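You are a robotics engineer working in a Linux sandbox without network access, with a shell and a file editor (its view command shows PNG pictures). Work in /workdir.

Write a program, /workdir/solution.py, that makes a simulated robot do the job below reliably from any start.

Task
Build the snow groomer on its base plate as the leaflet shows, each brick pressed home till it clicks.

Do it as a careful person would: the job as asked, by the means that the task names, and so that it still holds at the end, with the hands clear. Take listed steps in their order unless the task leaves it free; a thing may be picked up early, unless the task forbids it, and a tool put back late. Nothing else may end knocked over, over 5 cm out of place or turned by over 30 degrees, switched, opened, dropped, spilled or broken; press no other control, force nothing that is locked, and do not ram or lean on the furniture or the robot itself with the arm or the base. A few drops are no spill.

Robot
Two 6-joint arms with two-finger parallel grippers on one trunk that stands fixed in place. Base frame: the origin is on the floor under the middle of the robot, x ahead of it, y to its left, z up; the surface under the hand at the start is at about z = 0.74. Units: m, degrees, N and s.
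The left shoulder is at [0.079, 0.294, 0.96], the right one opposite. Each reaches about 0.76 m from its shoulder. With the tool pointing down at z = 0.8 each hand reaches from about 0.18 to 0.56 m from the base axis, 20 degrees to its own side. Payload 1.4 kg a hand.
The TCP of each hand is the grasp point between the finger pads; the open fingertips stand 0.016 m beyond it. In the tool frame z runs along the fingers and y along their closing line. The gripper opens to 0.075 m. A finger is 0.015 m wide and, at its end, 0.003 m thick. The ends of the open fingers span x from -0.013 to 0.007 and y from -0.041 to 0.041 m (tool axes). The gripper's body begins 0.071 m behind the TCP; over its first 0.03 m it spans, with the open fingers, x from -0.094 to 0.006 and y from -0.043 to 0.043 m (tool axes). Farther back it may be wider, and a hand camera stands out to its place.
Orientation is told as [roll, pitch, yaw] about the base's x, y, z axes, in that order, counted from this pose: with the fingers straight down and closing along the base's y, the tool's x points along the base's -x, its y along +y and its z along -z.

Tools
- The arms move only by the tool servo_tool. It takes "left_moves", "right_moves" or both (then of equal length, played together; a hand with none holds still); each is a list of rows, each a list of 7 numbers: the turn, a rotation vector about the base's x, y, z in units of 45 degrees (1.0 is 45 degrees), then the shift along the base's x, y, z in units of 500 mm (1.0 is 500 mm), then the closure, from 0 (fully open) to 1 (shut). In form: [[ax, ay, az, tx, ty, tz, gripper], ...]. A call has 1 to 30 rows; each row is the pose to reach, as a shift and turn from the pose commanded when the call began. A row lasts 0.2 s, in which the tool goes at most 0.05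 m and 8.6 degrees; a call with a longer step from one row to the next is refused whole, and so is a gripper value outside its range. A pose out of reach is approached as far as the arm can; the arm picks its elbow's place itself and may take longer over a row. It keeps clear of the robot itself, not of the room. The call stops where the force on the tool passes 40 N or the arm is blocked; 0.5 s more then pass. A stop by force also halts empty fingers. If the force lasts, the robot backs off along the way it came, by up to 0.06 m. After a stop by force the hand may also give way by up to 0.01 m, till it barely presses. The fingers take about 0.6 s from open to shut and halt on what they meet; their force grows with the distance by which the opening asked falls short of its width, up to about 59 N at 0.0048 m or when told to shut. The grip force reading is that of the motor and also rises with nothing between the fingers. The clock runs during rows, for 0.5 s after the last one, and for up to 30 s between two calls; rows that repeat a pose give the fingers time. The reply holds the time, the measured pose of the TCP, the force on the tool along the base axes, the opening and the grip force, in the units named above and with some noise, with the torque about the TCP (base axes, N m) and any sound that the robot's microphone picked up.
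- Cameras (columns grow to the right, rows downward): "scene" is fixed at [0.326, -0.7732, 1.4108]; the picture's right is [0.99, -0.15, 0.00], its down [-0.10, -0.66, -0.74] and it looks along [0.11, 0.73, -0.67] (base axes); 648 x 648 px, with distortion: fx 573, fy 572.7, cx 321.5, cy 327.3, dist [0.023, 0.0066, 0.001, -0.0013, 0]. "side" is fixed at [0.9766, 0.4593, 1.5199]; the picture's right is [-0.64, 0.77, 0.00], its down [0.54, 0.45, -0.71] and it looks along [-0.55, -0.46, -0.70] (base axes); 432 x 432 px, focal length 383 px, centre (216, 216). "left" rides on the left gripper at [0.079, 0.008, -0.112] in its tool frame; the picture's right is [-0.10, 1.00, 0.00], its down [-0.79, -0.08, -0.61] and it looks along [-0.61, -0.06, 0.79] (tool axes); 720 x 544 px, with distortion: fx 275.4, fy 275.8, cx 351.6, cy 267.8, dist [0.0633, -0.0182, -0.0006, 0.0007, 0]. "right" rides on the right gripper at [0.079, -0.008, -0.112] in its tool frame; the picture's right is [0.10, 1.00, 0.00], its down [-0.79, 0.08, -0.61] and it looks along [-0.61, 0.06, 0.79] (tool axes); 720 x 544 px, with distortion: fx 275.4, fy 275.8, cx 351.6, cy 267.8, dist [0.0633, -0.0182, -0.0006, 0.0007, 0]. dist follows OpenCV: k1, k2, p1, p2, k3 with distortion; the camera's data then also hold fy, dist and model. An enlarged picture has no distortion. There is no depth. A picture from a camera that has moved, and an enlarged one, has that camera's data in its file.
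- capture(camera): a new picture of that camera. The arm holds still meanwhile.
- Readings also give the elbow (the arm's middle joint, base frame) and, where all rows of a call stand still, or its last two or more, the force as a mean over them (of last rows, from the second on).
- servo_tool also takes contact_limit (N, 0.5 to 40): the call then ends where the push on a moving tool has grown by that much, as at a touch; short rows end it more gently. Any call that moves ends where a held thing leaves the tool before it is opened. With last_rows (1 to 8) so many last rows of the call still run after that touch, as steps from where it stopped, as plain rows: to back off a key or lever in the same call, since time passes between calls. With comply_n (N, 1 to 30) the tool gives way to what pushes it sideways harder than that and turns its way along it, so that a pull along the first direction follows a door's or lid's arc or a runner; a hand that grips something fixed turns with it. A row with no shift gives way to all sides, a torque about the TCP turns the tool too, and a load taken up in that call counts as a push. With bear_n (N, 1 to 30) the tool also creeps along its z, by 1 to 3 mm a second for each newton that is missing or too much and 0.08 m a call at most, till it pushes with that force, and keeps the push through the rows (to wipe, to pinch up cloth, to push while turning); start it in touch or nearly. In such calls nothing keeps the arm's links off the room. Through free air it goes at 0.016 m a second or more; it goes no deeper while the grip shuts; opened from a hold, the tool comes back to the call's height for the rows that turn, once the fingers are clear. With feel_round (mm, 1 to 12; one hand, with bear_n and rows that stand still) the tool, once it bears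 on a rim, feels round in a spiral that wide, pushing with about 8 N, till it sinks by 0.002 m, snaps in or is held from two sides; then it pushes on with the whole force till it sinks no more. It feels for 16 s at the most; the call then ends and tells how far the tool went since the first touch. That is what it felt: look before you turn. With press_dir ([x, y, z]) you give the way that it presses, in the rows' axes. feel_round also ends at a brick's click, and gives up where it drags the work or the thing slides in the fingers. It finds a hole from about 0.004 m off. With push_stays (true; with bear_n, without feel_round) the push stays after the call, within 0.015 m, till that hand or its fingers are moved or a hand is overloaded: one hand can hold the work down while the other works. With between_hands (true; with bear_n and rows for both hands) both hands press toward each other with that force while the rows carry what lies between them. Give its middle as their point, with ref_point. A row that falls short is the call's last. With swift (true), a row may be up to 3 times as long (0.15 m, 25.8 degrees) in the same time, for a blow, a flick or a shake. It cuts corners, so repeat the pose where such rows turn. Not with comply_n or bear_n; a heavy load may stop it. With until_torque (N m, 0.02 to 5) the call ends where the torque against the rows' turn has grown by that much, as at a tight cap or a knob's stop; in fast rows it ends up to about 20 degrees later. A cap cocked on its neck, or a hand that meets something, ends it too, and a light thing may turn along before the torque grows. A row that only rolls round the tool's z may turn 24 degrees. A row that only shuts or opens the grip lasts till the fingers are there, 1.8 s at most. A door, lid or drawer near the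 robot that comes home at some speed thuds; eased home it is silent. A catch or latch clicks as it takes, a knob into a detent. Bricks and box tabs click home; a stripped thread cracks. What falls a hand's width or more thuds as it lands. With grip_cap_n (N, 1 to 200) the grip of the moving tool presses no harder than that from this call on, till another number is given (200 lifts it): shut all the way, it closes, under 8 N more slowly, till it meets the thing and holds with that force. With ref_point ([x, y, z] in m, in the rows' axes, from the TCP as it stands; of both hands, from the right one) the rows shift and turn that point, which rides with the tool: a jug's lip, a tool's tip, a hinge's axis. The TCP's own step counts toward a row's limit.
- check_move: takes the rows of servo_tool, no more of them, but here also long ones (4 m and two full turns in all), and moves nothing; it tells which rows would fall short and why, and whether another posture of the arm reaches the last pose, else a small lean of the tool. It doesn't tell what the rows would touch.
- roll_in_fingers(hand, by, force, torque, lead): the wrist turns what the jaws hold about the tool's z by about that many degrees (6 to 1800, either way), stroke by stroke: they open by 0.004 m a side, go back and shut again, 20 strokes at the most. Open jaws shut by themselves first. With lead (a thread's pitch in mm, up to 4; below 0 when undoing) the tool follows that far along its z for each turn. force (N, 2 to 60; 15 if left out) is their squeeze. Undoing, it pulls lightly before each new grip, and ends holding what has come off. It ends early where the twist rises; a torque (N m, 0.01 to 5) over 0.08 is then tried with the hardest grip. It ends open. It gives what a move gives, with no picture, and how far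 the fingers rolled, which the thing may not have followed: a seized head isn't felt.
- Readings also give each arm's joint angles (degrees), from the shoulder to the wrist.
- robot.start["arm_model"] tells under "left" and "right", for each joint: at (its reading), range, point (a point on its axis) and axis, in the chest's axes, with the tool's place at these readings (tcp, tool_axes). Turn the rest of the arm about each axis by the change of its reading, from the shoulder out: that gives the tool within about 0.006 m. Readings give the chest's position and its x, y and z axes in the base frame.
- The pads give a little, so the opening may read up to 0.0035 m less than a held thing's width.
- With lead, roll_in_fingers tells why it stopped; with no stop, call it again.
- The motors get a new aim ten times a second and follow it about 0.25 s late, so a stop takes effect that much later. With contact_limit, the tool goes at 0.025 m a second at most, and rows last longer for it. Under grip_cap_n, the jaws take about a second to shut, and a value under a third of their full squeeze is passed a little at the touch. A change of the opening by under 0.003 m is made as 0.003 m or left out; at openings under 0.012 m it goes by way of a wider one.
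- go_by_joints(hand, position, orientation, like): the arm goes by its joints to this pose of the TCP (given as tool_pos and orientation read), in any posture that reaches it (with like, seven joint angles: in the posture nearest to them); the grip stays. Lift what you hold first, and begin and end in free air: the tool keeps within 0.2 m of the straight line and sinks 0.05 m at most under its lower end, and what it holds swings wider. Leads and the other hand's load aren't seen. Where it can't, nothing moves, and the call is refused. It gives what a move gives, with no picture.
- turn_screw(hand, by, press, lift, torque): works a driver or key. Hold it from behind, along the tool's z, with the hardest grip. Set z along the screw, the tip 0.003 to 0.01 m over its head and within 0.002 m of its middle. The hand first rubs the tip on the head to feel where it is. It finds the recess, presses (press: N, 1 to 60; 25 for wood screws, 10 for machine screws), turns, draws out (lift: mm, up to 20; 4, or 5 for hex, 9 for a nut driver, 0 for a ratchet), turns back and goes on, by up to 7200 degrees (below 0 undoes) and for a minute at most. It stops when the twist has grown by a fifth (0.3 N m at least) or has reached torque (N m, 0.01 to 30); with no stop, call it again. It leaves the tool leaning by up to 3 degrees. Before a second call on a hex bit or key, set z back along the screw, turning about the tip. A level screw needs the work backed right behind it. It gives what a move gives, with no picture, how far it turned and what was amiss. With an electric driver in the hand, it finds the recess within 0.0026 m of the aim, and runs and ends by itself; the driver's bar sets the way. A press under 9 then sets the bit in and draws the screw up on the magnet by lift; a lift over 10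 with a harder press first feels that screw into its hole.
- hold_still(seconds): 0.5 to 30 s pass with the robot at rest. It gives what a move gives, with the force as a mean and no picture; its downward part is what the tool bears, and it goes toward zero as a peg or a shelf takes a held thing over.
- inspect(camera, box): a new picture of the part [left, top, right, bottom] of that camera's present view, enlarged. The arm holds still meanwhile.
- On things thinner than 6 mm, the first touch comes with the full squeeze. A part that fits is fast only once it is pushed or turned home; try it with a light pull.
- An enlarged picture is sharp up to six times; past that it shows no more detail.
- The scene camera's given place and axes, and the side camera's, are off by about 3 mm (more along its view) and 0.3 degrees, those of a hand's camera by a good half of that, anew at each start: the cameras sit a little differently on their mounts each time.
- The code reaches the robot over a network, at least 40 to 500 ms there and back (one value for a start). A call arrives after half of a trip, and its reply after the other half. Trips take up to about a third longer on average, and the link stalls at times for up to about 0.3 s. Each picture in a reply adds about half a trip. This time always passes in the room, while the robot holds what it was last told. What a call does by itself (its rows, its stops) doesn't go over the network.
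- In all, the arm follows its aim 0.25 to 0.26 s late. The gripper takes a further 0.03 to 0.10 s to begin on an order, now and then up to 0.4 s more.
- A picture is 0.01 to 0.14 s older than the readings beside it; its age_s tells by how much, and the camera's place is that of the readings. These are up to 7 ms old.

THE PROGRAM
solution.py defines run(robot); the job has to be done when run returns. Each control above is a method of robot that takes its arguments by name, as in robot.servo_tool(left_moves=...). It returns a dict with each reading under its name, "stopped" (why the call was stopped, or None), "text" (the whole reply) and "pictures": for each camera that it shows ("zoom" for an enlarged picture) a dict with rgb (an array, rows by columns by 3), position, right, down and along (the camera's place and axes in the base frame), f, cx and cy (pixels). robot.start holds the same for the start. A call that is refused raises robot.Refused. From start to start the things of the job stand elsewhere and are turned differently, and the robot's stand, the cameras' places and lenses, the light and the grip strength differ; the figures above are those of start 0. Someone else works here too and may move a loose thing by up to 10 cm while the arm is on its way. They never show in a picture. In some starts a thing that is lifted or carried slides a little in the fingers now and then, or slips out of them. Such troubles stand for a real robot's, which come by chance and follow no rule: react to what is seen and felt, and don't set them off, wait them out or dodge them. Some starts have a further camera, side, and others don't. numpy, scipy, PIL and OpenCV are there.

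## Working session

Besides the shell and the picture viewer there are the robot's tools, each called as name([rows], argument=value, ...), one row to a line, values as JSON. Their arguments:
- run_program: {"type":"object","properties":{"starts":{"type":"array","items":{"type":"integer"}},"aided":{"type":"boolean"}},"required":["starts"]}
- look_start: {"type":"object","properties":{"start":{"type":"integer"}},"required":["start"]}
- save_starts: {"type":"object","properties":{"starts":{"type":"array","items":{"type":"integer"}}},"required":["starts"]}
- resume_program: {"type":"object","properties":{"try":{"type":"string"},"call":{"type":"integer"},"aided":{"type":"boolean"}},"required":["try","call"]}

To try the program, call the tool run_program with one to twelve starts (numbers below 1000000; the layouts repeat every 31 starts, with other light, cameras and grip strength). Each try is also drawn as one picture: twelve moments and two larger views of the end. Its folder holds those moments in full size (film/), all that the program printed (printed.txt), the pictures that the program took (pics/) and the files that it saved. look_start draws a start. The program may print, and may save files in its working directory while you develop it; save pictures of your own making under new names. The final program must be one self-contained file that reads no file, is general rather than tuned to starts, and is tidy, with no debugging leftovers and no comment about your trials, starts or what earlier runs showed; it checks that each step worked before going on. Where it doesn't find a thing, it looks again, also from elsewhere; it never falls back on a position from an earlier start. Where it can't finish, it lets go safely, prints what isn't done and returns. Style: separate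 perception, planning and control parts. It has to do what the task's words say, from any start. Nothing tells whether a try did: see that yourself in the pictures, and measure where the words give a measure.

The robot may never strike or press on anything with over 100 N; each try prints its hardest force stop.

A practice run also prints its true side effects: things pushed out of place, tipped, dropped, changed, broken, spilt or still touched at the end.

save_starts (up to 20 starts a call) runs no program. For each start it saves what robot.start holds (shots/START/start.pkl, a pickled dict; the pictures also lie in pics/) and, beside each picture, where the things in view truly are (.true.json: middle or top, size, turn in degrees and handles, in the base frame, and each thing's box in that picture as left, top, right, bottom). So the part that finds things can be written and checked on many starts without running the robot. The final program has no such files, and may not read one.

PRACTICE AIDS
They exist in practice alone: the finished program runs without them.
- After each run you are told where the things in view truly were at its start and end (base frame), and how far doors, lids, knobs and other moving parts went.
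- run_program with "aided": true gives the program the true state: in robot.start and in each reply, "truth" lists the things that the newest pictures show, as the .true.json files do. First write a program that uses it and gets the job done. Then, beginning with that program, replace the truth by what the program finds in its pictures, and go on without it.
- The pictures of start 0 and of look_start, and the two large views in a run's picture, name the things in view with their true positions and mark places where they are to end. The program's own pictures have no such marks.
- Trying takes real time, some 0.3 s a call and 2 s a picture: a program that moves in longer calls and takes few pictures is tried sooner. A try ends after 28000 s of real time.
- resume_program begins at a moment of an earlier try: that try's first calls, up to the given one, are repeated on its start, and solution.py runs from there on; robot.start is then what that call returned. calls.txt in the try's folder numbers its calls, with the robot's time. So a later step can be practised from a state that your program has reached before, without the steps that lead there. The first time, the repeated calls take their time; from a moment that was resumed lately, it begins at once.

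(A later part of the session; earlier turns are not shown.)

```bash
cd /workdir; cat src/f_plan.py src/h_arm.py
```

```text
# ======================================================================================
# Planning: what is where, and how much room it leaves
# ======================================================================================

@dataclass(eq=False)
class Brick:
    shape: Shape
    pose: np.ndarray
    shades: list = field(default_factory=list)
    astray: bool = False        # it doesn't stand upright on the mat


class Mat:
    """The part of the table that has been seen to be bare mat, with the holes that things make filled in."""

    CELL = 0.005

    def __init__(self):
        axes = [np.arange(low, high, self.CELL) for low, high in WORK_AREA.T]
        self.cells = np.stack(np.meshgrid(*axes, indexing="ij"), -1)
        self.seen = np.zeros(self.cells.shape[:2], bool)
        self.inset = np.zeros(self.seen.shape)

    def add(self, view, colours, table):
        points = np.dstack([self.cells, np.full(self.seen.shape, table)])
        pixels = view.project(points)
        self.seen |= morph(view.inside(pixels) & view.at(colours.mat, pixels), cv2.MORPH_OPEN, 3)
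        whole = morph(np.pad(self.seen, 40), cv2.MORPH_CLOSE, 0.17 / self.CELL)
        self.inset = cv2.distanceTransform(whole.astype(np.uint8), cv2.DIST_L2, 5)[40:-40, 40:-40] * self.CELL

    def depth(self, points):
        """How far inside the mat's edge the points are."""
        index = np.round((points[..., :2] - WORK_AREA[0]) / self.CELL).astype(int).clip(0, np.array(self.seen.shape) - 1)
        return self.inset[index[..., 0], index[..., 1]]


class World:
    """What the robot knows of the table and the things on it."""

    def __init__(self):
        self.table, self.mat = TABLE, Mat()
        self.plate, self.plate_lost = None, False
        self.loose, self.built, self.in_hand = [], [], None
        self.dropped = []       # bricks that got away, with the poses that they last had

    def model(self, without=None):
        """The plate and what is built on it, in the plate's frame."""
        return alone(BASE_PLATE) + [(seat.shape, seat.pose) for seat in self.built if seat is not without]

    def bricks(self, without=None):
        return [(brick.shape, brick.pose) for brick in self.loose if brick is not without]

    def things(self, without=None):
        model = [] if self.plate is None else [(shape, self.plate @ pose) for shape, pose in self.model(without)]
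        return model + self.bricks(without)

    def to_build(self):
        return [seat for seat in LEAFLET if seat not in self.built]

    def missing(self):
        """The shapes that are still needed and whose places aren't known."""
        shapes = [seat.shape for seat in self.to_build()]
        for brick in filter(None, self.loose + [self.in_hand]):
            shapes.remove(brick.shape)
        return shapes

    def add(self, finds):
        """Takes in the finds that stand for missing bricks, best first."""
        for find in sorted(finds, key=lambda find: -find.score):
            fitting = [shape for shape in self.missing() if alike(shape, find.shape)]
            if fitting and all(gap(brick.pose, find.pose)[0] > 0.014 for brick in self.loose):
                self.loose.append(Brick(fitting[0], self.level(find.pose), [find.shade]))
        self.name_by_shade()

    def lookalikes(self):
        """The loose bricks that only their shade tells apart."""
        return [brick for brick in self.loose if alike(brick.shape, GREY_2X4)]

    def name_by_shade(self):
        bricks = self.lookalikes()
        shapes = [shape for shape in self.missing() + [brick.shape for brick in bricks] if alike(shape, GREY_2X4)]
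        if bricks:
            misfit = np.subtract.outer([np.median(b.shades) for b in bricks], [SHADES[s.colour] for s in shapes]) ** 2
            for i, j in zip(*linear_sum_assignment(misfit)):
                bricks[i].shape = shapes[j]

    def level(self, pose):
        """The pose as it must be for a thing that stands on the table."""
        return upright(*pose[:2, 3], self.table, yaw_of(pose))

    def place(self, brick, pose):
        """Notes where a brick lies."""
        corners = apply(inv(self.plate) @ pose, brick.shape.corners)
        brick.astray = tilt_of(pose) > 0.12 or (abs(corners[:, :2]) < BASE_PLATE.half - 0.003).all(1).any()
        brick.pose = pose if brick.astray else self.level(pose)

    def on_top(self, seat):
        """Whether nothing is built on this brick."""
        over = [other for other in self.built if other.level > seat.level]
        return Blocks([(s.shape, s.pose) for s in over]).beside(apply(seat.pose, seat.shape.studs)).min(initial=1) > 0


class Blocks:
    """Upright boxes that stand for things, two for each: one for its body and one for its studs."""

    def __init__(self, things):
        rows = []
        for shape, pose in things:
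            if tilt_of(pose) < 0.08:
                low, high = shape.studs.min(0), shape.studs.max(0)
                x, y, top = apply(pose, (low + high) / 2)
                rows.append([*pose[:2, 3], yaw_of(pose), *shape.half, top])
                rows.append([x, y, yaw_of(pose), *((high - low)[:2] / 2 + STUD_RADIUS), top + STUD_HEIGHT])
            else:
                points = apply(pose, shape.outline)
                centre, sides, angle = cv2.minAreaRect(points[:, :2].astype(np.float32))
                rows += [[*centre, np.radians(angle), sides[0] / 2, sides[1] / 2, points[:, 2].max()]] * 2
        rows = np.array(rows).reshape(-1, 6)
        self.centre, self.yaw, self.half, self.top = rows[:, :2], rows[:, 2], rows[:, 3:5], rows[:, 5]

    def beside(self, points):
        """The level distance from each point to each box."""
        x, y = np.moveaxis(points[..., None, :2] - self.centre, -1, 0)
        cos, sin = np.cos(self.yaw), np.sin(self.yaw)
        return np.hypot(np.maximum(abs(x * cos + y * sin) - self.half[:, 0], 0),
                        np.maximum(abs(y * cos - x * sin) - self.half[:, 1], 0))

    def room(self, points):
        """The distance, sideways or upward, from each point to each box."""
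        return np.maximum(self.beside(points), points[..., 2:] - self.top)

    def lift(self, points, aside):
        """How far the points have to rise to be over every box that is within `aside` of them."""
        return np.where(self.beside(points) < aside, self.top - points[:, 2:], -1).max(initial=-1)


@functools.lru_cache(None)
def footing(shape):
    """Points all round the underside of a shape."""
    return shape.points[shape.on_body & (shape.points[:, 2] < 0.001)][::2]


def route(arm, start, goal, points, world, over):
    """Poses that take the hand up, across and down; `points` ride with the tool and pass over all things."""
    ends = arm.joints(np.array([start, goal]))
    if np.isnan(ends).any():
        return [goal]
    ends += arm.offsets(ends)
    count = 1 + int(max(gap(start, goal)[0] / 0.025, np.degrees(abs(ends[1] - ends[0]).max()) / 6))
    blocks, poses, needed = Blocks(world.things()), [], world.table + BRICK + STUD_HEIGHT + over
    for share in np.linspace(0, 1, count + 1):
        pose = arm.kinematics.forward(ends[0] + share * (ends[1] - ends[0]))
        pose[2, 3] = start[2, 3] + share * (goal - start)[2, 3]
        swept = apply(pose, points)
        poses.append((pose, swept[:, 2].min()))
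        needed = max(needed, swept[:, 2].min() + blocks.lift(swept, 0.02) + over)
    across = [within_reach(arm, raised(pose, max(0, needed - lowest))) for pose, lowest in poses]
    return across[:1] + across + across[-1:] + [goal]


def within_reach(arm, pose):
    """The pose itself, or the nearest one toward the arm's base that the arm reaches."""
    inward = unit(np.r_[arm.base - pose[:2, 3], 0])
    for distance in np.arange(0, 0.05, 0.004):
        if arm.margin(shifted(pose, inward * distance)) > 0:
            return shifted(pose, inward * distance)
    return pose


def stance(arm, azimuth, radius, height, tilt, spin=0):
    """A tool pose given round the arm's base; angles in degrees."""
    azimuth, tilt, spin = np.radians([azimuth, tilt, spin])
    position = np.r_[arm.base + radius * np.array([np.cos(azimuth), np.sin(azimuth)]), TABLE + height]
    return frame(position, tool_rotation(azimuth, tilt) @ turn(UP * spin))


def calibration_poses(arm, plate, count):
    """Poses of widely differing joint angles from which the hand's camera has a clear view of the plate."""
    inward = -np.sign(arm.base[1])
    poses = np.array([stance(arm, inward * azimuth, *rest) for azimuth in (-25, 0, 20, 40)
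                      for rest in itertools.product((0.22, 0.33, 0.44), (0.14, 0.24), (-15, 5, 25, 45), range(-90, 91, 30))])
    corners, good = apply(plate, BASE_PLATE.corners), []
    for pose in poses[arm.margin(poses) > 10]:
        camera = pose @ arm.true_mount()
        x, y, z = apply(inv(camera), corners).T
        sight = camera[:3, 3] - plate[:3, 3]
        if (z > 0.05).all() and (abs(x / z) < 1.0).all() and (abs(y / z + 0.5) < 0.33).all() \
                and unit(sight)[2] > 0.4 and apply(pose, HAND)[:, 2].min() > TABLE + 0.12:
            good.append(pose)
    if not good:
        return []
    joints = arm.joints(np.array(good)) * [1, 1, 1, 1, 1, 0.4]
    chosen = [int(np.argmin([np.linalg.norm((pose - plate)[:3, 3]) for pose in good]))]
    while len(chosen) < min(count, len(good)):
        chosen.append(int(np.linalg.norm(joints[:, None] - joints[chosen], axis=2).min(1).argmax()))
    return [good[i] for i in sorted(chosen, key=lambda i: joints[i, 5])]


# ======================================================================================
# Control: moving and looking with one arm
# ======================================================================================

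class Mishap(Exception):
    """A step went wrong; what the world no longer knows has been struck from it."""


class Link:
    """Passes calls to the robot and keeps its newest readings."""

    def __init__(self, robot):
        self.robot, self.readings = robot, dict(robot.start)
        self.bricks_home = 0        # a brick clicks as it goes home and pops if it comes loose again

    def call(self, name, **arguments):
        try:
            reply = getattr(self.robot, name)(**arguments)
        except self.robot.Refused as refusal:
            raise Mishap(f"the robot refused a call: {refusal}") from None
        self.readings.update(reply)
        heard = str(reply.get("heard", ""))
        self.bricks_home += heard.count("click") - heard.count("pop")
        return reply


def zoom_box(view, points, least, most_zoom=5.5):
    """A box of the view's proportions round these points, no smaller than `least` pixels across."""
    pixels = view.project(points).clip(0, view.size)
    low, high = pixels.min(0), pixels.max(0)
    share = np.clip(max(((high - low) / view.size).max(), least / view.size[0]), 1 / most_zoom, 1)
    half = view.size * share / 2
    middle = np.clip((low + high) / 2, half, view.size - half)
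    return [int(round(edge)) for edge in np.r_[middle - half, middle + half]]


class Camera:
    def __init__(self, link, name):
        self.link, self.name = link, name
        self.lens = View(link.readings["pictures"][name])

    def look(self, points=None, least=0):
        """A new picture, enlarged round the points if any are given."""
        if points is None:
            return View(self.link.call("capture", camera=self.name)["pictures"][self.name])
        box = zoom_box(self.lens, points, least)
        return View(self.link.call("inspect", camera=self.name, box=box)["pictures"]["zoom"])


class Arm(Camera):
    """One arm and its camera. Poses given to it and told by it are true ones, as far as its errors are known."""

    ROW_SHIFT, ROW_TURN = 0.04, np.radians(7.5)
    STIFFNESS = 1500        # N/m

    def __init__(self, link, name):
        super().__init__(link, name)
        kinematics = Kinematics(link.readings["arm_model"][name], np.array(link.readings["chest position"]))
        self.model = ArmModel(kinematics, inv(self.read) @ self.lens.told)
        self.closure = 0.0

    def __repr__(self):
        return self.name + " hand"

    def reading(self, what):
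        return self.link.readings[f"{self.name}_{what}"]

    @property
    def read(self):
        rotation = Rotation.from_euler("xyz", self.reading("orientation"), degrees=True).as_matrix()
        return frame(self.reading("tool_pos"), rotation @ TOOL_DOWN)

    @property
    def q(self):
        return np.radians(self.reading("joint angles"))[self.model.kinematics.used]

    @property
    def opening(self):
        return float(self.reading("opening"))

    @property
    def force(self):
        return np.array(self.reading("contact_force"))

    @property
    def pose(self):
        return self.model.correction(self.q) @ self.read

    def as_read(self, pose):
        """What the readings will tell when the hand truly has this pose."""
        q = self.model.joints(pose)
        return inv(self.model.correction(self.q if np.isnan(q).any() else q)) @ pose

    def play(self, reads, **options):
        """Sends a list of read poses as the rows of one call."""
        now = self.read
        rows = [[*(np.degrees(rotvec(p[:3, :3] @ now[:3, :3].T)) / 45), *((p - now)[:3, 3] / 0.5), self.closure]
                for p in reads]
        return self.link.call("servo_tool", **{self.name + "_moves": np.array(rows).tolist()}, **options)

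    def rows_through(self, reads, row_shift):
        rows, start = [], self.read
        for goal in reads:
            distance, angle = gap(start, goal)
            count = int(np.ceil(max(distance / row_shift, angle / self.ROW_TURN, 1e-9)))
            rows += [between(start, goal, k / count) for k in range(1, count + 1)]
            start = goal
        return rows

    def move(self, *goals, row_shift=ROW_SHIFT, **options):
        """Goes through the poses in straight lines; ends early where a call is stopped."""
        rows = self.rows_through([self.as_read(goal) for goal in goals], row_shift)
        while True:
            reply = self.play(rows[:30], **options)
            if len(rows) <= 30 or reply["stopped"] or "out of reach" in reply["text"]:
                return reply
            rows = self.rows_through(rows[30:], row_shift * 1.01)

    def bear(self, force, rows, **options):
        """Creeps down, for so many rows, till it pushes with that force."""
        return self.play([self.read] * rows, bear_n=force, press_dir=(-UP).tolist(), **options)

    def shove(self):
        """Adds to a push till the robot's own force limit ends it."""
        return self.play([raised(self.read, -0.001 * k) for k in range(1, 16)])

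    def ease(self):
        """Takes the push off."""
        return self.play([raised(self.read, np.clip(self.force[2], 0, 40) / self.STIFFNESS)])

    def set_opening(self, opening):
        """The opening that the next rows will ask for."""
        self.closure = float(np.clip(1 - opening / OPEN, 0, 1))

    def grip(self, opening, **options):
        self.set_opening(opening)
        return self.play([self.read], **options)

    def placed(self, view):
        """Puts a view of this hand's camera where it truly was."""
        view.tool = self.model.correction(view.q) @ view.read
        view.pose, view.leeway = view.tool @ self.model.true_mount(), self.model.leeway
        return view

    def mounted(self, view):
        """Places a new view and marks what the hand hides in it."""
        mount = self.model.true_mount()
        view.q, view.read = self.q, view.told @ inv(self.model.mount)
        self.placed(view)
        view.blockers = [hull_planes(apply(inv(mount), block)) for block in hand_blocks(self.opening, 0.001)]
        view.hand_mask = np.any([silhouette(view, apply(view.tool, block))
                                 for block in hand_blocks(self.opening, 0.004)], axis=0)
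        return view

    def look(self, points=None, least=0):
        self.lens.pose = self.pose @ self.model.true_mount()
        return self.mounted(super().look(points, least))
```

```bash
cd /workdir; cat src/g_grasps.py
```

```text
# ======================================================================================
# Planning: how to hold a brick
# ======================================================================================

TILTS = (-30, -20, -10, 0, 10, 20, 30, 35, 40, 45, 50, 55)
PAD = box_points((-0.0075, 0, TIP - 0.03), (0.007, 0, TIP), 0.001)
STUD_PAIR = PITCH + 2 * STUD_RADIUS


@dataclass(eq=False)
class Grasp:
    pose: np.ndarray            # the tool in the brick's frame once the fingers are shut
    approach: np.ndarray        # the same before they shut; a brick that is taken askew turns in them
    width: float
    opening: float
    cost: float
    pressing: float             # the further cost of pressing the brick home with it
    touch: bool                 # the fingertips are set down on a face before they shut

    @property
    def bearing(self):
        return tuple(np.round(self.approach[:3, :3], 2).flat)

    @property
    def release(self):
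        return min(self.opening, self.width + 0.006)


def finger_pose(tilt, low, top):
    """The tool with its lowest corner at `low` and the part of its pads below `top` centred on the origin."""
    rotation = tool_rotation(0, np.radians(tilt))
    pad = PAD @ rotation.T
    z = low - pad[:, 2].min()
    return frame((-pad[pad[:, 2] + z <= top, 0].mean(), 0, z), rotation)


def make_grasp(heading, place, tilt, low, top, width, spare, cost, pressing, touch, skew=0):
    centre, fingers = upright(0, 0, 0, heading) @ frame((*place, 0)), finger_pose(tilt, low, top)
    opening = min(OPEN, width / np.cos(skew) + 0.02 * abs(np.tan(skew)) + spare)
    pressing += 0.5 * (tilt / 10) ** 2 if abs(tilt) <= 30 else np.inf
    return Grasp(centre @ fingers, centre @ upright(0, 0, 0, skew) @ fingers, width, opening,
                 cost + (tilt / 40) ** 2, pressing, touch)


def side_grasps(shape):
    for heading in np.arange(0, 2 * np.pi - 0.01, np.pi / (6 if shape.form == "round" else 2)):
        lengthwise = abs(np.cos(heading)) > 0.5
        length, width = 2 * (shape.half if lengthwise else shape.half[::-1])
        top = LIP if shape.form == "slope" and not lengthwise else shape.height
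        if width > OPEN - 0.008:
            continue
        ends = [0] + [side * (length / 2 - 0.012) for side in (-1, 1) if length > 0.05]
        for tilt, low, along, spare in itertools.product(TILTS, (0.004, 0.0085) if top > LIP else (0.0015,), ends, (0.02, 0.01)):
            cost = 0.4 * (spare < 0.015) + 0.5 * (width > 0.05) + 0.2 * (low > 0.005) + 20 * abs(along) + (top < shape.height)
            pressing = np.inf if along or top < shape.height else 0
            yield make_grasp(heading, (along, 0), tilt, low, top, width, spare, cost, pressing, False)
            if tilt >= 45 and low < 0.005 and spare > 0.015 and width < 0.05 and shape.form != "round":
                for skew in np.radians([-30, -15, 15, 30]):
                    yield make_grasp(heading, (along, 0), tilt, low, top, width, spare - 0.006,
                                     cost + 1 + 4 * abs(skew), np.inf, False, skew)


def stud_grasps(shape):
    """Grasps across two rows of studs: upright fingers span two studs of each row, tilted ones take one."""
    for heading in np.arange(4) * np.pi / 2:
        studs = np.round(apply(upright(0, 0, 0, -heading), shape.studs)[:, :2], 4)
        columns, rows = np.unique(studs[:, 0]), np.unique(studs[:, 1])
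        for tilt in TILTS:
            stops = columns if abs(tilt) > 10 else (columns[1:] + columns[:-1]) / 2
            for place in itertools.product(stops, (rows[1:] + rows[:-1]) / 2):
                off = np.linalg.norm(place)
                if shape is BASE_PLATE or off < 0.02:
                    yield make_grasp(heading, place, tilt, shape.height, shape.height + STUD_HEIGHT, STUD_PAIR, 0.004,
                                     1.5 + 10 * off + 2 * (len(rows) > 2), 0 if off < 0.001 else np.inf, True)


@functools.lru_cache(None)
def grasps_of(shape):
    found = list(side_grasps(shape)) + list(stud_grasps(shape) if shape in (BASE_PLATE, RED_2X6, RED_PLATE) else ())
    return [grasp for grasp in found if apply(grasp.pose, HAND)[:, 2].min() > 0.011]


@functools.lru_cache(None)
def pokes_at(seat):
    """Ways to press on a built brick with shut fingertips, in the plate's frame: a list for each spot, the middle first."""
    shape, top = seat.shape, seat.shape.height + STUD_HEIGHT
    x, rows = shape.studs[:, 0].mean(), np.unique(shape.studs[:, 1])
    found = []
    for y in [0] + [row for row in sorted(rows, key=abs) if abs(row) > PITCH]:
        pokes = [make_grasp(heading, (x, y), tilt, top, top + 0.002, 0, 0, 0, 0, True)
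                 for heading in np.arange(8) * np.pi / 4 for tilt in TILTS if -10 <= tilt <= 35]
        found.append([replace(poke, pose=seat.pose @ poke.pose, approach=seat.pose @ poke.pose) for poke in pokes])
    return found


def reach_cost(arm, poses):
    """Grows as poses, or those a little over them, come near the ends of the arm's reach."""
    margin = np.minimum(arm.margin(poses), arm.margin(raised(poses, 0.04)))
    return np.where(margin > 2, (np.maximum(16 - margin, 0) / 8) ** 2, np.inf)


def spare_room(blocks, pose, grasp, opening):
    """For each thing, how much more room it leaves the hand than that needs; the need grows away from the tips."""
    points = hand_points(grasp.width, opening)
    need = 0.001 + 0.05 * (TIP - points[:, 2:])
    room = blocks.room(apply(raised(pose, 0.0015 * grasp.touch), points)) - need
    return room.min(0).reshape(-1, 2).min(1)


def crowding(spare):
    return float(((0.01 - spare.clip(0, 0.01)) / 0.01).max(initial=0) ** 2) * 2


@functools.lru_cache(None)
def built_before(seat):
    return Blocks(alone(BASE_PLATE) + [(s.shape, s.pose) for s in LEAFLET[:LEAFLET.index(seat)]])


@functools.lru_cache(None)
def seat_grasps(seat):
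    """The grasps that can press a brick home at this seat, as (grasp, the brick's place on the plate, cost)."""
    found = []
    for grasp in grasps_of(seat.shape):
        for place in seat.pose @ seat.shape.turns if np.isfinite(grasp.pressing) else ():
            spare = spare_room(built_before(seat), place @ grasp.pose, grasp, grasp.release).min()
            if spare > 0:
                found.append((grasp, place, grasp.pressing + 0.7 * (1 - min(spare / 0.002, 1))))
    return found


def one_per_bearing(options, bearing, cost):
    """The cheapest of the options for each bearing, cheapest first."""
    best = {}
    for option in sorted(options, key=cost):
        best.setdefault(bearing(option), option)
    return list(best.values())


# ======================================================================================
# Planning: what to do next
# ======================================================================================

RELAY = 3.0     # the cost of setting a brick down and taking it up again


@dataclass
class Hold:
    """A way to take a thing; the bricks in `blockers` have to be moved first."""
    cost: float
    arm: ArmModel
    grasp: Grasp
    blockers: list = field(default_factory=list)


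@dataclass
class Step:
    """Take the brick to the goal: a pose on the table or, with a seat, on the plate. With no brick, drag the plate."""
    cost: float
    hold: Hold
    brick: Brick
    goal: np.ndarray
    seat: Seat = None


def cheapest(steps):
    return min(filter(None, steps), key=lambda step: step.cost, default=None)


def plate_path(start, goal, count):
    """Poses from the start to one goal or to each of a stack of them."""
    goal = np.asarray(goal)[..., None, :, :]
    share = np.linspace(0, 1, count)
    yaw = yaw_of(start) + share * wrap(np.arctan2(goal[..., 1, 0], goal[..., 0, 0]) - yaw_of(start))
    return level_poses(start[:3, 3] + share[:, None] * (goal - start)[..., :3, 3], yaw)


def level_poses(positions, yaws):
    positions, yaws = np.broadcast_arrays(positions, np.asarray(yaws)[..., None])
    poses = np.zeros(positions.shape[:-1] + (4, 4))
    poses[..., 0, 0] = poses[..., 1, 1] = np.cos(yaws[..., 0])
    poses[..., 1, 0], poses[..., 0, 1] = np.sin(yaws[..., 0]), -np.sin(yaws[..., 0])
    poses[..., :3, 3], poses[..., 2, 2], poses[..., 3, 3] = positions, 1, 1
    return poses


def carried(poses, points):
    """The points as they lie for each pose of a stack."""
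    return points @ np.swapaxes(poses[..., :3, :3], -1, -2) + poses[..., None, :3, 3]


class Planner:
    """Chooses the next step: bring the plate within reach, clear a brick away, bring one nearer or build it in."""

    YAWS = np.radians(np.arange(0, 360, 15))

    def __init__(self, arms, world):
        self.arms, self.world = arms, world
        self.site = None        # where the plate is to be dragged
        self.shunned = {}       # further costs of bearings that failed, by (arm, shape, bearing)
        self.bad_spots = NO_POINTS    # where a brick couldn't be set down

    def shun(self, step):
        key = (step.hold.arm, step.brick and step.brick.shape, step.hold.grasp.bearing)
        self.shunned[key] = self.shunned.get(key, 0) + 1.0

    def next_step(self):
        """The next step, or None if there is no way on."""
        world = self.world
        if self.site is None:
            self.site = self.choose_site()
        if self.site is None:
            return None
        for brick in world.loose:
            if brick.astray:
                return self.unblocked(self.clear(brick))
        if max(np.array(gap(self.site, world.plate)) / (0.015, 0.15)) > 1:
            return self.toward_site()
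        self.site = world.plate
        seat = world.to_build()[0]
        steps = [self.fetch(brick, seat) for brick in world.loose if brick.shape is seat.shape]
        return self.unblocked(cheapest(steps))

    def spots(self, step):
        axes = [np.arange(low, high, step) for low, high in WORK_AREA.T]
        return np.stack(np.meshgrid(*axes, [self.world.table], indexing="ij"), -1).reshape(-1, 3)

    def distance(self, points):
        """From the nearest arm's base."""
        return np.min([np.linalg.norm(points[..., :2] - arm.base, axis=-1) for arm in self.arms], axis=0)

    # ---- the plate

    def building_cost(self, plates):
        total = np.zeros(len(plates))
        for seat in self.world.to_build():
            alive, best = np.flatnonzero(np.isfinite(total)), np.full(len(plates), np.inf)
            options = [option for option in seat_grasps(seat) if np.allclose(option[1], seat.pose)]
            for grasp, place, cost in one_per_bearing(options, lambda o: o[0].bearing, lambda o: o[0].cost + o[2]):
                for arm in self.arms:
                    near = alive[(np.linalg.norm(plates[alive, :2, 3] - arm.base, axis=1) < 0.62)
                                 & (best[alive] > grasp.cost + cost)]
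                    best[near] = np.minimum(best[near], grasp.cost + cost + reach_cost(arm, plates[near] @ place @ grasp.pose))
            total += best
        return total

    def in_the_way(self, sites):
        """For each site, which loose bricks the plate would come too near on its way there."""
        paths, found = plate_path(self.world.plate, sites, 7), []
        for brick in self.world.loose:
            points = apply(brick.pose, brick.shape.corners[::1 + 3 * (brick.shape.form == "round")])
            local = (np.r_[points, [points.mean(0)]] - paths[..., None, :3, 3]) @ paths[..., :3, :3]
            apart = np.linalg.norm((abs(local[..., :2]) - BASE_PLATE.half).clip(0), axis=-1).min(-1)
            found.append(apart.min(-1) < np.minimum(0.02, apart[..., 0] - 0.003))
        return np.array(found, bool).reshape(-1, len(sites)).T

    def choose_site(self):
        """The pose of the plate that weighs easy building best against the work of getting it there."""
        plate, spots = self.world.plate, self.spots(0.02)
        spots = spots[(np.linalg.norm(spots - plate[:3, 3], axis=1) < 0.35) & (self.distance(spots) < 0.56)
                      & (self.world.mat.depth(spots) > BASE_PLATE.half[1])]
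        sites = level_poses(spots[:, None], self.YAWS).reshape(-1, 4, 4)
        sites = sites[abs(wrap(np.arctan2(sites[:, 1, 0], sites[:, 0, 0]) - yaw_of(plate))) < np.radians(95)]
        depth = self.world.mat.depth(carried(plate_path(plate, sites, 7), footing(BASE_PLATE)[::8])).min(-1)
        sites = np.r_[[plate], sites[(depth[:, -1] > 0.012) & (depth.min(1) >= np.minimum(0.01, depth[:, 0] - 0.004))]]
        swing = np.linalg.norm((sites - plate)[:, :3, 0], axis=1)
        cost = 10 * np.linalg.norm((sites - plate)[:, :3, 3], axis=1) + swing + 0.6 * RELAY * self.in_the_way(sites).sum(1)
        cost[1:] += RELAY
        ends = [np.eye(4)] + [upright(0, 0, 0, np.pi)] * (not self.world.built)
        costs = np.array([cost + self.building_cost(sites @ end) for end in ends])
        end, index = np.unravel_index(costs.argmin(), costs.shape)
        self.world.plate = plate @ ends[end]
        return sites[index] @ ends[end] if np.isfinite(costs.min()) else None

    def swept(self):
        """Points that the plate will pass over."""
        points = box_points((*-BASE_PLATE.half, 0), (*BASE_PLATE.half, 0), 0.025)
        return carried(plate_path(self.world.plate, self.site, 7), points).reshape(-1, 3)

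    def toward_site(self):
        world = self.world
        bricks = list(itertools.compress(world.loose, self.in_the_way(self.site[None])[0]))
        if bricks:
            return self.unblocked(cheapest(map(self.clear, bricks)))
        path, grasps, options = plate_path(world.plate, self.site, 9), grasps_of(BASE_PLATE), []
        for arm in self.arms:
            costs = np.maximum.accumulate(reach_cost(arm, path @ np.array([g.pose for g in grasps])[:, None]), axis=1)
            for grasp, cost in zip(grasps, costs):
                last = np.isfinite(cost).sum() - 1
                if last > 1:
                    options.append((cost[last] + grasp.cost + 3 * (len(path) - 1 - last)
                                    + self.shunned.get((arm, None, grasp.bearing), 0), arm, grasp, last))
        built, loose = Blocks(world.model()[1:]), Blocks(world.bricks())
        for cost, arm, grasp, last in sorted(options, key=lambda option: option[0]):
            if spare_room(built, grasp.pose, grasp, grasp.opening).min(initial=1) > 0.003 and all(
                    spare_room(loose, pose @ grasp.pose, grasp, grasp.opening).min(initial=1) > 0.003 for pose in path[:last + 1]):
                return Step(cost, Hold(cost, arm, grasp), None, path[last])

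    # ---- the bricks

    def obstacles(self, brick):
        """Blocks for all other things, and a function that turns the room among them into a cost and blockers."""
        blocks, others = Blocks(self.world.things(brick)), [b for b in self.world.loose if b is not brick]
        fixed = len(self.world.model())

        def judge(pose, grasp, opening, among=slice(None)):
            spare = spare_room(blocks, pose, grasp, opening)
            blockers = list(itertools.compress(others, spare[fixed:] < 0.001))
            if spare[:fixed][among].min(initial=1) < 0:
                return np.inf, []
            return crowding(np.r_[spare[:fixed][among], spare[fixed:]]) + 1.5 * RELAY * len(blockers), blockers

        return blocks, judge

    def holds(self, brick):
        grasps, judge, found = grasps_of(brick.shape), self.obstacles(brick)[1], []
        poses = brick.pose @ np.array([grasp.approach for grasp in grasps])
        for arm in self.arms:
            for grasp, pose, cost in zip(grasps, poses, reach_cost(arm, poses)):
                if np.isfinite(cost):
                    more, blockers = judge(pose, grasp, grasp.opening)
                    cost += more + grasp.cost + self.shunned.get((arm, brick.shape, grasp.bearing), 0)
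                    found += [Hold(cost, arm, grasp, blockers)] * bool(np.isfinite(cost))
        return found

    def seatings(self, seat):
        """The ways to press a brick home with the plate at its site: (cost, place) by (arm, grasp)."""
        options, found = seat_grasps(seat), {}
        poses = self.site @ np.array([place @ grasp.pose for grasp, place, _ in options])
        for arm in self.arms:
            for (grasp, place, cost), more in zip(options, reach_cost(arm, poses)):
                if cost + more < found.get((arm, grasp), [np.inf])[0]:
                    found[arm, grasp] = cost + more, place
        return found

    def fetch(self, brick, seat):
        """The brick's next step on its way to the seat."""
        holds, seatings, steps = self.holds(brick), self.seatings(seat), []
        judge = self.obstacles(brick)[1]
        for hold in holds:
            if (hold.arm, hold.grasp) in seatings:
                cost, place = seatings[hold.arm, hold.grasp]
                more, blockers = judge(self.site @ place @ hold.grasp.pose, hold.grasp, hold.grasp.release, slice(0))
                both = Hold(hold.cost, hold.arm, hold.grasp, hold.blockers + blockers)
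                steps.append(Step(hold.cost + cost + more, both, brick, place, seat))
        if min([step.cost for step in steps], default=np.inf) > RELAY:
            steps.append(self.relay(brick, holds, seatings, NO_POINTS))
        return cheapest(steps)

    def clear(self, brick, keep_out=NO_POINTS, holds=None):
        """A step that takes the brick off the plate's way and the given points, to where it is handy later."""
        seat = next(seat for seat in self.world.to_build() if seat.shape is brick.shape)
        return self.relay(brick, holds or self.holds(brick), self.seatings(seat), keep_out, haste=0.3)

    def unblocked(self, step, keep_out=NO_POINTS, depth=3):
        """The step itself, or one that moves a brick that is in its way."""
        if not step or not step.hold.blockers:
            return step
        grasp, poses = step.hold.grasp, [step.brick.pose] + ([self.site @ step.goal] if step.seat else [])
        points = np.vstack([apply(pose @ grasp.approach, hand_points(grasp.width, grasp.opening)) for pose in poses])
        keep_out = np.r_[keep_out, points[points[:, 2] < self.world.table + 0.045]]
        steps = [self.clear(brick, keep_out) for brick in step.hold.blockers] if depth else []
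        return self.unblocked(cheapest(steps), keep_out, depth - 1)

    def free_spots(self, brick, blocks, keep_out):
        """Spots on the mat with room for the brick, and what their crowding costs."""
        spots = self.spots(0.02)
        spots = spots[(self.world.mat.depth(spots) > brick.shape.radius + 0.012) & (self.distance(spots) < 0.6)]
        taken = np.r_[keep_out, self.bad_spots, self.swept()]
        apart = np.minimum(blocks.beside(spots).min(1),
                           np.linalg.norm(spots[:, None, :2] - taken[:, :2], axis=2).min(1) - 0.015) - brick.shape.radius
        free = apart > 0.012
        return spots[free], 2 * (1 - np.minimum(apart[free] / 0.045, 1)) ** 2

    def relay(self, brick, holds, seatings, keep_out, haste=1.0):
        """The best step that sets the brick down elsewhere; `haste` weighs how handy it then lies for its seat."""
        blocks, judge = self.obstacles(brick)
        spots, crowded = self.free_spots(brick, blocks, keep_out)
        poses = level_poses(spots[:, None], self.YAWS).reshape(-1, 4, 4)
        finals = one_per_bearing(seatings, lambda key: (key[0], key[1].bearing), lambda key: seatings[key][0] + key[1].cost)
        if not len(poses) or not finals:
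            return None
        onward = 2.5 * RELAY + 40 * np.maximum(np.linalg.norm(poses[:, :2, 3] - finals[0][0].base, axis=1) - 0.42, 0)
        after = np.full(len(poses), -1)
        for index, (arm, grasp) in enumerate(finals[:40]):
            least = seatings[arm, grasp][0] + grasp.cost
            near = np.flatnonzero((np.linalg.norm(poses[:, :2, 3] - arm.base, axis=1) < 0.62) & (onward > least))
            cost = least + reach_cost(arm, poses[near] @ grasp.pose)
            after[near[cost < onward[near]]] = index
            onward[near] = np.minimum(onward[near], cost)
        base = RELAY + haste * onward + np.repeat(crowded, len(self.YAWS)) + 2 * np.linalg.norm((poses - brick.pose)[:, :2, 3], axis=1)
        best = None
        for hold in one_per_bearing(holds, lambda h: (h.arm, h.grasp.bearing), lambda h: h.cost)[:30]:
            near = np.flatnonzero((np.linalg.norm(poses[:, :2, 3] - hold.arm.base, axis=1) < 0.62)
                                  & (base + hold.cost < (best.cost if best else np.inf)))
            costs = base[near] + hold.cost + reach_cost(hold.arm, poses[near] @ hold.grasp.pose)
            for cost, index in sorted(zip(costs, near))[:40]:
                if cost >= (best.cost if best else np.inf):
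                    break
                more, blockers = judge(poses[index] @ hold.grasp.pose, hold.grasp, hold.grasp.opening)
                if after[index] >= 0:
                    grasp = finals[after[index]][1]
                    more += haste * judge(poses[index] @ grasp.pose, grasp, grasp.opening)[0]
                if not blockers and cost + more < (best.cost if best else np.inf):
                    best = Step(cost + more, hold, brick, poses[index])
        return best

    def set_aside(self, brick, hold):
        """A step that sets down the brick that is in a hand."""
        if self.site is None:
            self.site = self.choose_site()
        return None if self.site is None else self.clear(brick, holds=[hold])

    def tamps(self, seat):
        """For each free spot on a built brick, the best way to press there with shut fingertips."""
        blocks, plate, found = Blocks(self.world.things(seat)), self.world.plate, []
        for pokes in pokes_at(seat):
            free = [poke for poke in pokes if spare_room(blocks, plate @ poke.pose, poke, 0).min() > 0]
            holds = [Hold(poke.cost + reach_cost(arm, plate @ poke.pose), arm, poke) for poke in free for arm in self.arms]
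            found.append(cheapest(hold for hold in holds if np.isfinite(hold.cost)))
        return list(filter(None, found))
```

```bash
cd /workdir; cat src/i_work.py
```

```text
# ======================================================================================
# Control: taking, setting down and pressing home
# ======================================================================================

@dataclass
class Load:
    brick: Brick
    grasp: Grasp
    held: np.ndarray        # the brick's pose in the tool's frame
    score: float = 1.0
    seen: bool = True


class Hand(Arm):
    """An arm with its skills. Each looks before it acts, checks the outcome and raises Mishap if that is wrong."""

    def __init__(self, link, name, world):
        super().__init__(link, name)
        self.world, self.load, self.parked = world, None, False

    def hold(self, load):
        self.load, self.world.in_hand = load, load and load.brick

    def mounted(self, view):
        view = super().mounted(view)
        if self.load:
            view.hand_mask |= covered(view, [(self.load.brick.shape, view.tool @ self.load.held)], 0.003)
        return view

    # ---- getting about

    def checked(self, reply):
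        if self.load and ("left the tool" in reply["text"] or self.opening < self.load.grasp.width - 0.006):
            brick = self.load.brick
            brick.pose = self.pose @ self.load.held
            self.world.dropped.append(brick)
            self.hold(None)
            raise Mishap(f"the {brick.shape} slipped out of the {self}")
        return reply

    def go(self, goal, over=0.012):
        """Goes up, across and down to the goal, clear of all known things."""
        points = hand_points(0.03, OPEN)
        if self.load:
            points = np.r_[points, apply(self.load.held, footing(self.load.brick.shape))]
        self.parked = False
        poses = route(self.model, self.pose, goal, points, self.world, over)
        if self.checked(self.move(*poses, row_shift=0.026 if self.load else self.ROW_SHIFT))["stopped"]:
            raise Mishap(f"the {self} was stopped on its way")

    def park(self):
        if not self.parked:
            self.go(stance(self.model, 25 * np.sign(self.model.base[1]), 0.24, 0.26, 15), 0.04)
            self.parked = True

    def rise(self, height):
        return self.checked(self.move(within_reach(self.model, raised(self.pose, height)), row_shift=0.015))

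    def lower(self, goal, short):
        """Goes down to the goal gently; tells whether something held it up by more than `short`."""
        for limit in (10, 18):
            if not self.checked(self.move(goal, row_shift=0.005, contact_limit=limit))["stopped"] or self.force[2] > 6:
                break
        return (self.pose - goal)[2, 3] > short

    # ---- taking

    def aim(self, pose, grasp, locate):
        """Hovers over a thing till a look confirms where it is; returns its pose as this hand sees it."""
        over = 0.016 if grasp.touch else 0.028
        self.set_opening(grasp.opening)
        self.go(raised(pose @ grasp.approach, over + 0.008))
        for span in (0.016, 0.005, 0.004):
            pose = locate(pose, span)
            hover = raised(pose @ grasp.approach, over)
            if span < 0.01 and np.linalg.norm((hover - self.pose)[:2, 3]) < 0.003:
                break
            self.move(hover)
        return pose

    def straddle(self, pose, grasp, locate):
        """Sets the fingertips down on the face beside two rows of studs; returns the thing's pose then."""
        target = pose @ grasp.approach
        self.move(raised(target, -0.0025), row_shift=0.005)
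        for _ in range(6):
            pose = locate(pose, 0.004)
            target = pose @ grasp.approach
            miss = (self.pose - target)[:3, 3]
            if miss[2] < 0.0012 and abs(miss @ target[:3, 1]) < 0.0022 and np.linalg.norm(miss[:2]) < 0.003:
                return pose
            target = shifted(target, miss * [0.3, 0.3, 0])
            self.move(raised(self.pose, 0.01), raised(target, 0.01), raised(target, -0.0025), row_shift=0.005)
        self.rise(0.03)
        raise Mishap(f"the {self} doesn't get its fingertips down beside the studs")

    def take(self, pose, grasp, locate):
        """Shuts the fingers on a thing that `locate` finds near this pose; returns its pose in the tool's frame."""
        pose = self.aim(pose, grasp, locate)
        if grasp.touch:
            pose = self.straddle(pose, grasp, locate)
        elif self.lower(pose @ grasp.approach, 0.0045):
            self.rise(0.03)
            raise Mishap(f"the {self} touched something on its way down")
        self.grip(0)
        width = self.opening
        if not -0.0042 < width - grasp.width < 0.002:
            self.grip(grasp.opening)
            self.rise(0.035)
            raise Mishap(f"the {self} shut at {width * 1000:.0f} mm instead of {grasp.width * 1000:.0f} mm")
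        held = inv(self.pose) @ pose @ grasp.approach @ inv(grasp.pose)
        held[1, 3] = inv(grasp.pose)[1, 3]
        return held

    def pick(self, brick, grasp):
        world, shape = self.world, brick.shape

        def locate(pose, span):
            view = self.look(apply(pose, shape.outline * (1 + (span + 0.004) / shape.half.min() * np.r_[1, 1, 0])), 150)
            pose, score = fit_near(view, shape, pose, span, world.things(brick))
            if score < 0.45:
                world.loose.remove(brick)
                raise Mishap(f"the {shape} isn't where it was")
            world.place(brick, pose)
            return pose

        held = self.take(brick.pose, grasp, locate)
        world.loose.remove(brick)
        self.hold(Load(brick, grasp, held))
        self.rise(0.03)
        self.look_at_load()

    def look_at_load(self, more=NO_POINTS):
        """Measures how the brick sits in the fingers, in a view that also shows the further points."""
        load = self.load
        view = self.look(np.r_[apply(self.pose @ load.held, load.brick.shape.outline * 1.3), more], 150)
        held, score = fit_held(view, load.brick.shape, load.held, load.score)
        load.seen = score > 0.35
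        if load.seen:
            load.held, load.score = held, score
        return view

    # ---- setting down

    def let_go(self, opening):
        """Opens while it still pushes lightly, so that the fingers don't prise up what they held."""
        self.hold(None)
        self.grip(opening)
        self.rise(0.042)

    def put_down(self):
        load = self.load
        self.checked(self.bear(4, 7))
        self.world.place(load.brick, self.pose @ load.held)
        self.world.loose.append(load.brick)
        self.let_go(load.grasp.opening)

    def put(self, goal):
        self.go(raised(goal, 0.03) @ inv(self.load.held))
        self.look_at_load()
        if self.lower(goal @ inv(self.load.held), 0.01):
            self.rise(0.03)
            raise Mishap(f"something is in the way of the {self.load.brick.shape}")
        self.put_down()

    # ---- the plate

    def locate_plate(self, guesses, span, view=None, others=()):
        world = self.world
        view = view or self.look(apply(guesses[0], BASE_PLATE.corners), 300)
        pose, score = fit_model(view, world.model(), guesses, [*others, *world.bricks()], span)
        world.plate_lost = score < (0.5 if span > 0.004 else 0.35)
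        if world.plate_lost:
            raise Mishap("the base plate isn't where it was")
        world.plate = world.level(pose)
        return pose

    def track_plate(self, pose, span):
        return self.locate_plate([pose], 0.6 * span)

    def drag(self, grasp, goal):
        """Slides the plate over the mat by two rows of its studs."""
        world = self.world
        held = self.take(world.plate, grasp, self.track_plate)
        slack = inv(world.plate) @ self.pose @ held
        reply = self.move(*(plate_path(world.plate, goal, 9)[1:] @ slack @ inv(held)), row_shift=0.012)
        world.plate = world.level(self.pose @ held)
        self.ease()
        self.let_go(grasp.opening)
        self.locate_plate([world.plate], 0.008)
        if reply["stopped"]:
            raise Mishap("the base plate didn't slide all the way")

    # ---- the model

    def tamp(self, poke, hard):
        """Presses on the model with the shut fingertips."""
        plate = self.aim(self.world.plate, poke, self.track_plate)
        self.lower(plate @ poke.pose, 0)
        self.bear(30, 14)
        if hard and self.link.bricks_home < len(self.world.built):
            self.shove()
        self.ease()
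        self.rise(0.02)
        self.set_opening(OPEN)
        self.rise(0.025)

    def check_seat(self, seat, tolerance):
        """Looks whether a built brick is in its seat; if it isn't, it counts as loose again."""
        world = self.world
        view = self.look(apply(world.plate, BASE_PLATE.corners), 300)
        plate = self.locate_plate([world.plate], 0.009, view)
        others = [(shape, plate @ pose) for shape, pose in world.model(seat)]
        pose, score = fit_near(view, seat.shape, plate @ seat.pose, 0.005, others + world.bricks())
        if score < 0.3 or misplacement(seat.shape, inv(plate @ seat.pose) @ pose) > tolerance:
            world.built.remove(seat)
            world.dropped.append(Brick(seat.shape, pose))
            raise Mishap(f"the {seat.shape} isn't in its seat")


def misplacement(shape, error, axes=3):
    """How far this pose takes the worst socket of a brick from its stud; with two axes, only sideways."""
    sockets = shape.studs * [1, 1, 0]
    return np.linalg.norm((apply(error, sockets) - sockets)[:, :axes], axis=1).max()


class Insertion:
    """Brings the brick in a hand over its place, lines it up by sight and presses it onto the studs."""

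    HOVER = STUD_HEIGHT + 0.003
    NEAR, WIDE = 0.003, 0.009       # how far from where it is thought to be the plate is looked for
    FEEL = (6, 8, 4, 8, 6, 8)       # widths of the searches for the studs, mm

    def __init__(self, hand, seat, place):
        self.hand, self.world, self.seat, self.place = hand, hand.world, seat, place
        self.load, self.plate = hand.load, hand.world.plate
        self.touched = False

    @property
    def clicked(self):
        return self.hand.link.bricks_home > len(self.world.built)

    def tool_for(self, shift):
        """The tool's pose with the brick shifted so from its place, in the plate's axes."""
        return self.plate @ shifted(self.place, shift) @ inv(self.load.held)

    def measure(self, span=NEAR):
        """Looks at brick and plate in one picture; returns the brick's pose from its place."""
        reach = 0.045 if span == self.NEAR else 0.11
        around = (self.place[:2, 3] + box_points((-reach, -reach), (reach, reach))).clip(-BASE_PLATE.half, BASE_PLATE.half)
        view = self.hand.look_at_load(apply(self.plate, np.c_[around, [THIN] * len(around)]))
        if not self.load.seen:
            raise Mishap(f"the {self.seat.shape} doesn't show in the {self.hand} as it should")
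        brick, guesses = view.tool @ self.load.held, [self.plate]
        if self.touched and span == self.WIDE:
            guesses.append(raised(brick, -0.001) @ inv(self.place))       # the plate may have gone along with the brick
        self.plate = self.hand.locate_plate(guesses, span, view, [(self.seat.shape, brick)])
        return inv(self.plate @ self.place) @ brick

    def measure_anew(self):
        self.measure(self.WIDE)
        return self.measure()

    def offset(self, error):
        return misplacement(self.seat.shape, error, 2)

    def finger_room(self, opening):
        return spare_room(built_before(self.seat), self.place @ inv(self.load.held), self.load.grasp, opening).min()

    def way_in(self):
        """The shift at which the brick is over its neighbours and clear of their walls."""
        blocks, foot = built_before(self.seat), apply(raised(self.place, self.HOVER), footing(self.seat.shape))
        asides = sorted(box_points((-0.003, -0.003), (0.003, 0.003), 0.0029), key=np.linalg.norm)
        aside = max(asides, key=lambda a: min(blocks.room(foot + np.r_[a, 0]).min().round(4), 0.0028))
        return np.r_[aside, self.HOVER + max(blocks.lift(foot, 0.012), 0)]

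    def approach(self):
        hand, shift = self.hand, self.way_in()
        hand.go(self.tool_for(shift + UP * 0.013))
        self.measure(self.WIDE)
        if self.finger_room(self.load.grasp.release) < -0.0015:
            raise Mishap(f"the {self.seat.shape} sits in the fingers so that they would meet the model")
        for _ in range(3):
            if shift[2] > self.HOVER + 0.004:
                hand.checked(hand.move(self.tool_for(shift + UP * 0.004), row_shift=0.006))
                self.measure()
            if not hand.lower(self.tool_for(np.r_[shift[:2], self.HOVER]), 0.0045):
                return
            hand.rise(0.014)
            self.measure(self.WIDE)
        hand.rise(0.03)
        raise Mishap(f"the {self.seat.shape} touches something on its way in")

    def line_up(self, error):
        """Brings the brick about over its studs. The joints stick, so a small miss is only partly made up for."""
        hand = self.hand
        for _ in range(4):
            askew = self.offset(frame(rotation=error[:3, :3])) > 0.0004 or tilt_of(error) > np.radians(1.2)
            if self.offset(error) < 0.0013 and not askew:
                break
            goal = self.tool_for(UP * np.clip(error[2, 3], self.HOVER - 0.001, self.HOVER + 0.002))
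            hand.checked(hand.move(between(hand.pose, goal, 0.75), row_shift=0.006))
            error = self.measure()

    def push(self):
        self.touched = True
        self.hand.checked(self.hand.bear(30, 14))

    def relax(self):
        self.hand.checked(self.hand.bear(4, 8, comply_n=1))

    def feel(self, width):
        self.hand.checked(self.hand.bear(25, 5, feel_round=width))

    def on_studs(self, error):
        return error[2, 3] < 0.0025 and self.offset(error) < 0.0012 or error[2, 3] < 0.0034 and self.offset(error) < 0.0006

    def engage(self):
        """Gets the brick's sockets onto the studs and pushes it down; tells whether that worked."""
        error = self.measure()
        for width in self.FEEL:
            self.line_up(error)
            self.push()
            if self.clicked or self.on_studs(self.measure_anew()):
                return True
            self.relax()
            self.feel(width)
            if self.clicked:
                return True
            error = self.measure_anew()
            if not self.on_studs(error):
                self.relax()
                self.hand.rise(0.008)
                error = self.measure_anew()
            if self.on_studs(error):
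                self.push()
                return True
        return False

    def run(self):
        hand, grasp = self.hand, self.load.grasp
        self.approach()
        try:
            engaged = self.engage()
        except Mishap:
            if not (hand.load and self.touched):
                raise
            engaged = True      # it may hold on the studs, and lifting it would lift the plate
            self.push()
        if not engaged:
            hand.rise(0.04)
            raise Mishap(f"the {self.seat.shape} doesn't go onto its studs")
        self.relax()
        self.world.plate = self.world.level(hand.pose @ self.load.held @ inv(self.place))
        hand.let_go(grasp.opening if self.finger_room(grasp.opening) > 0 else grasp.release)
        self.world.built.append(self.seat)
        hand.check_seat(self.seat, 0.007)
```

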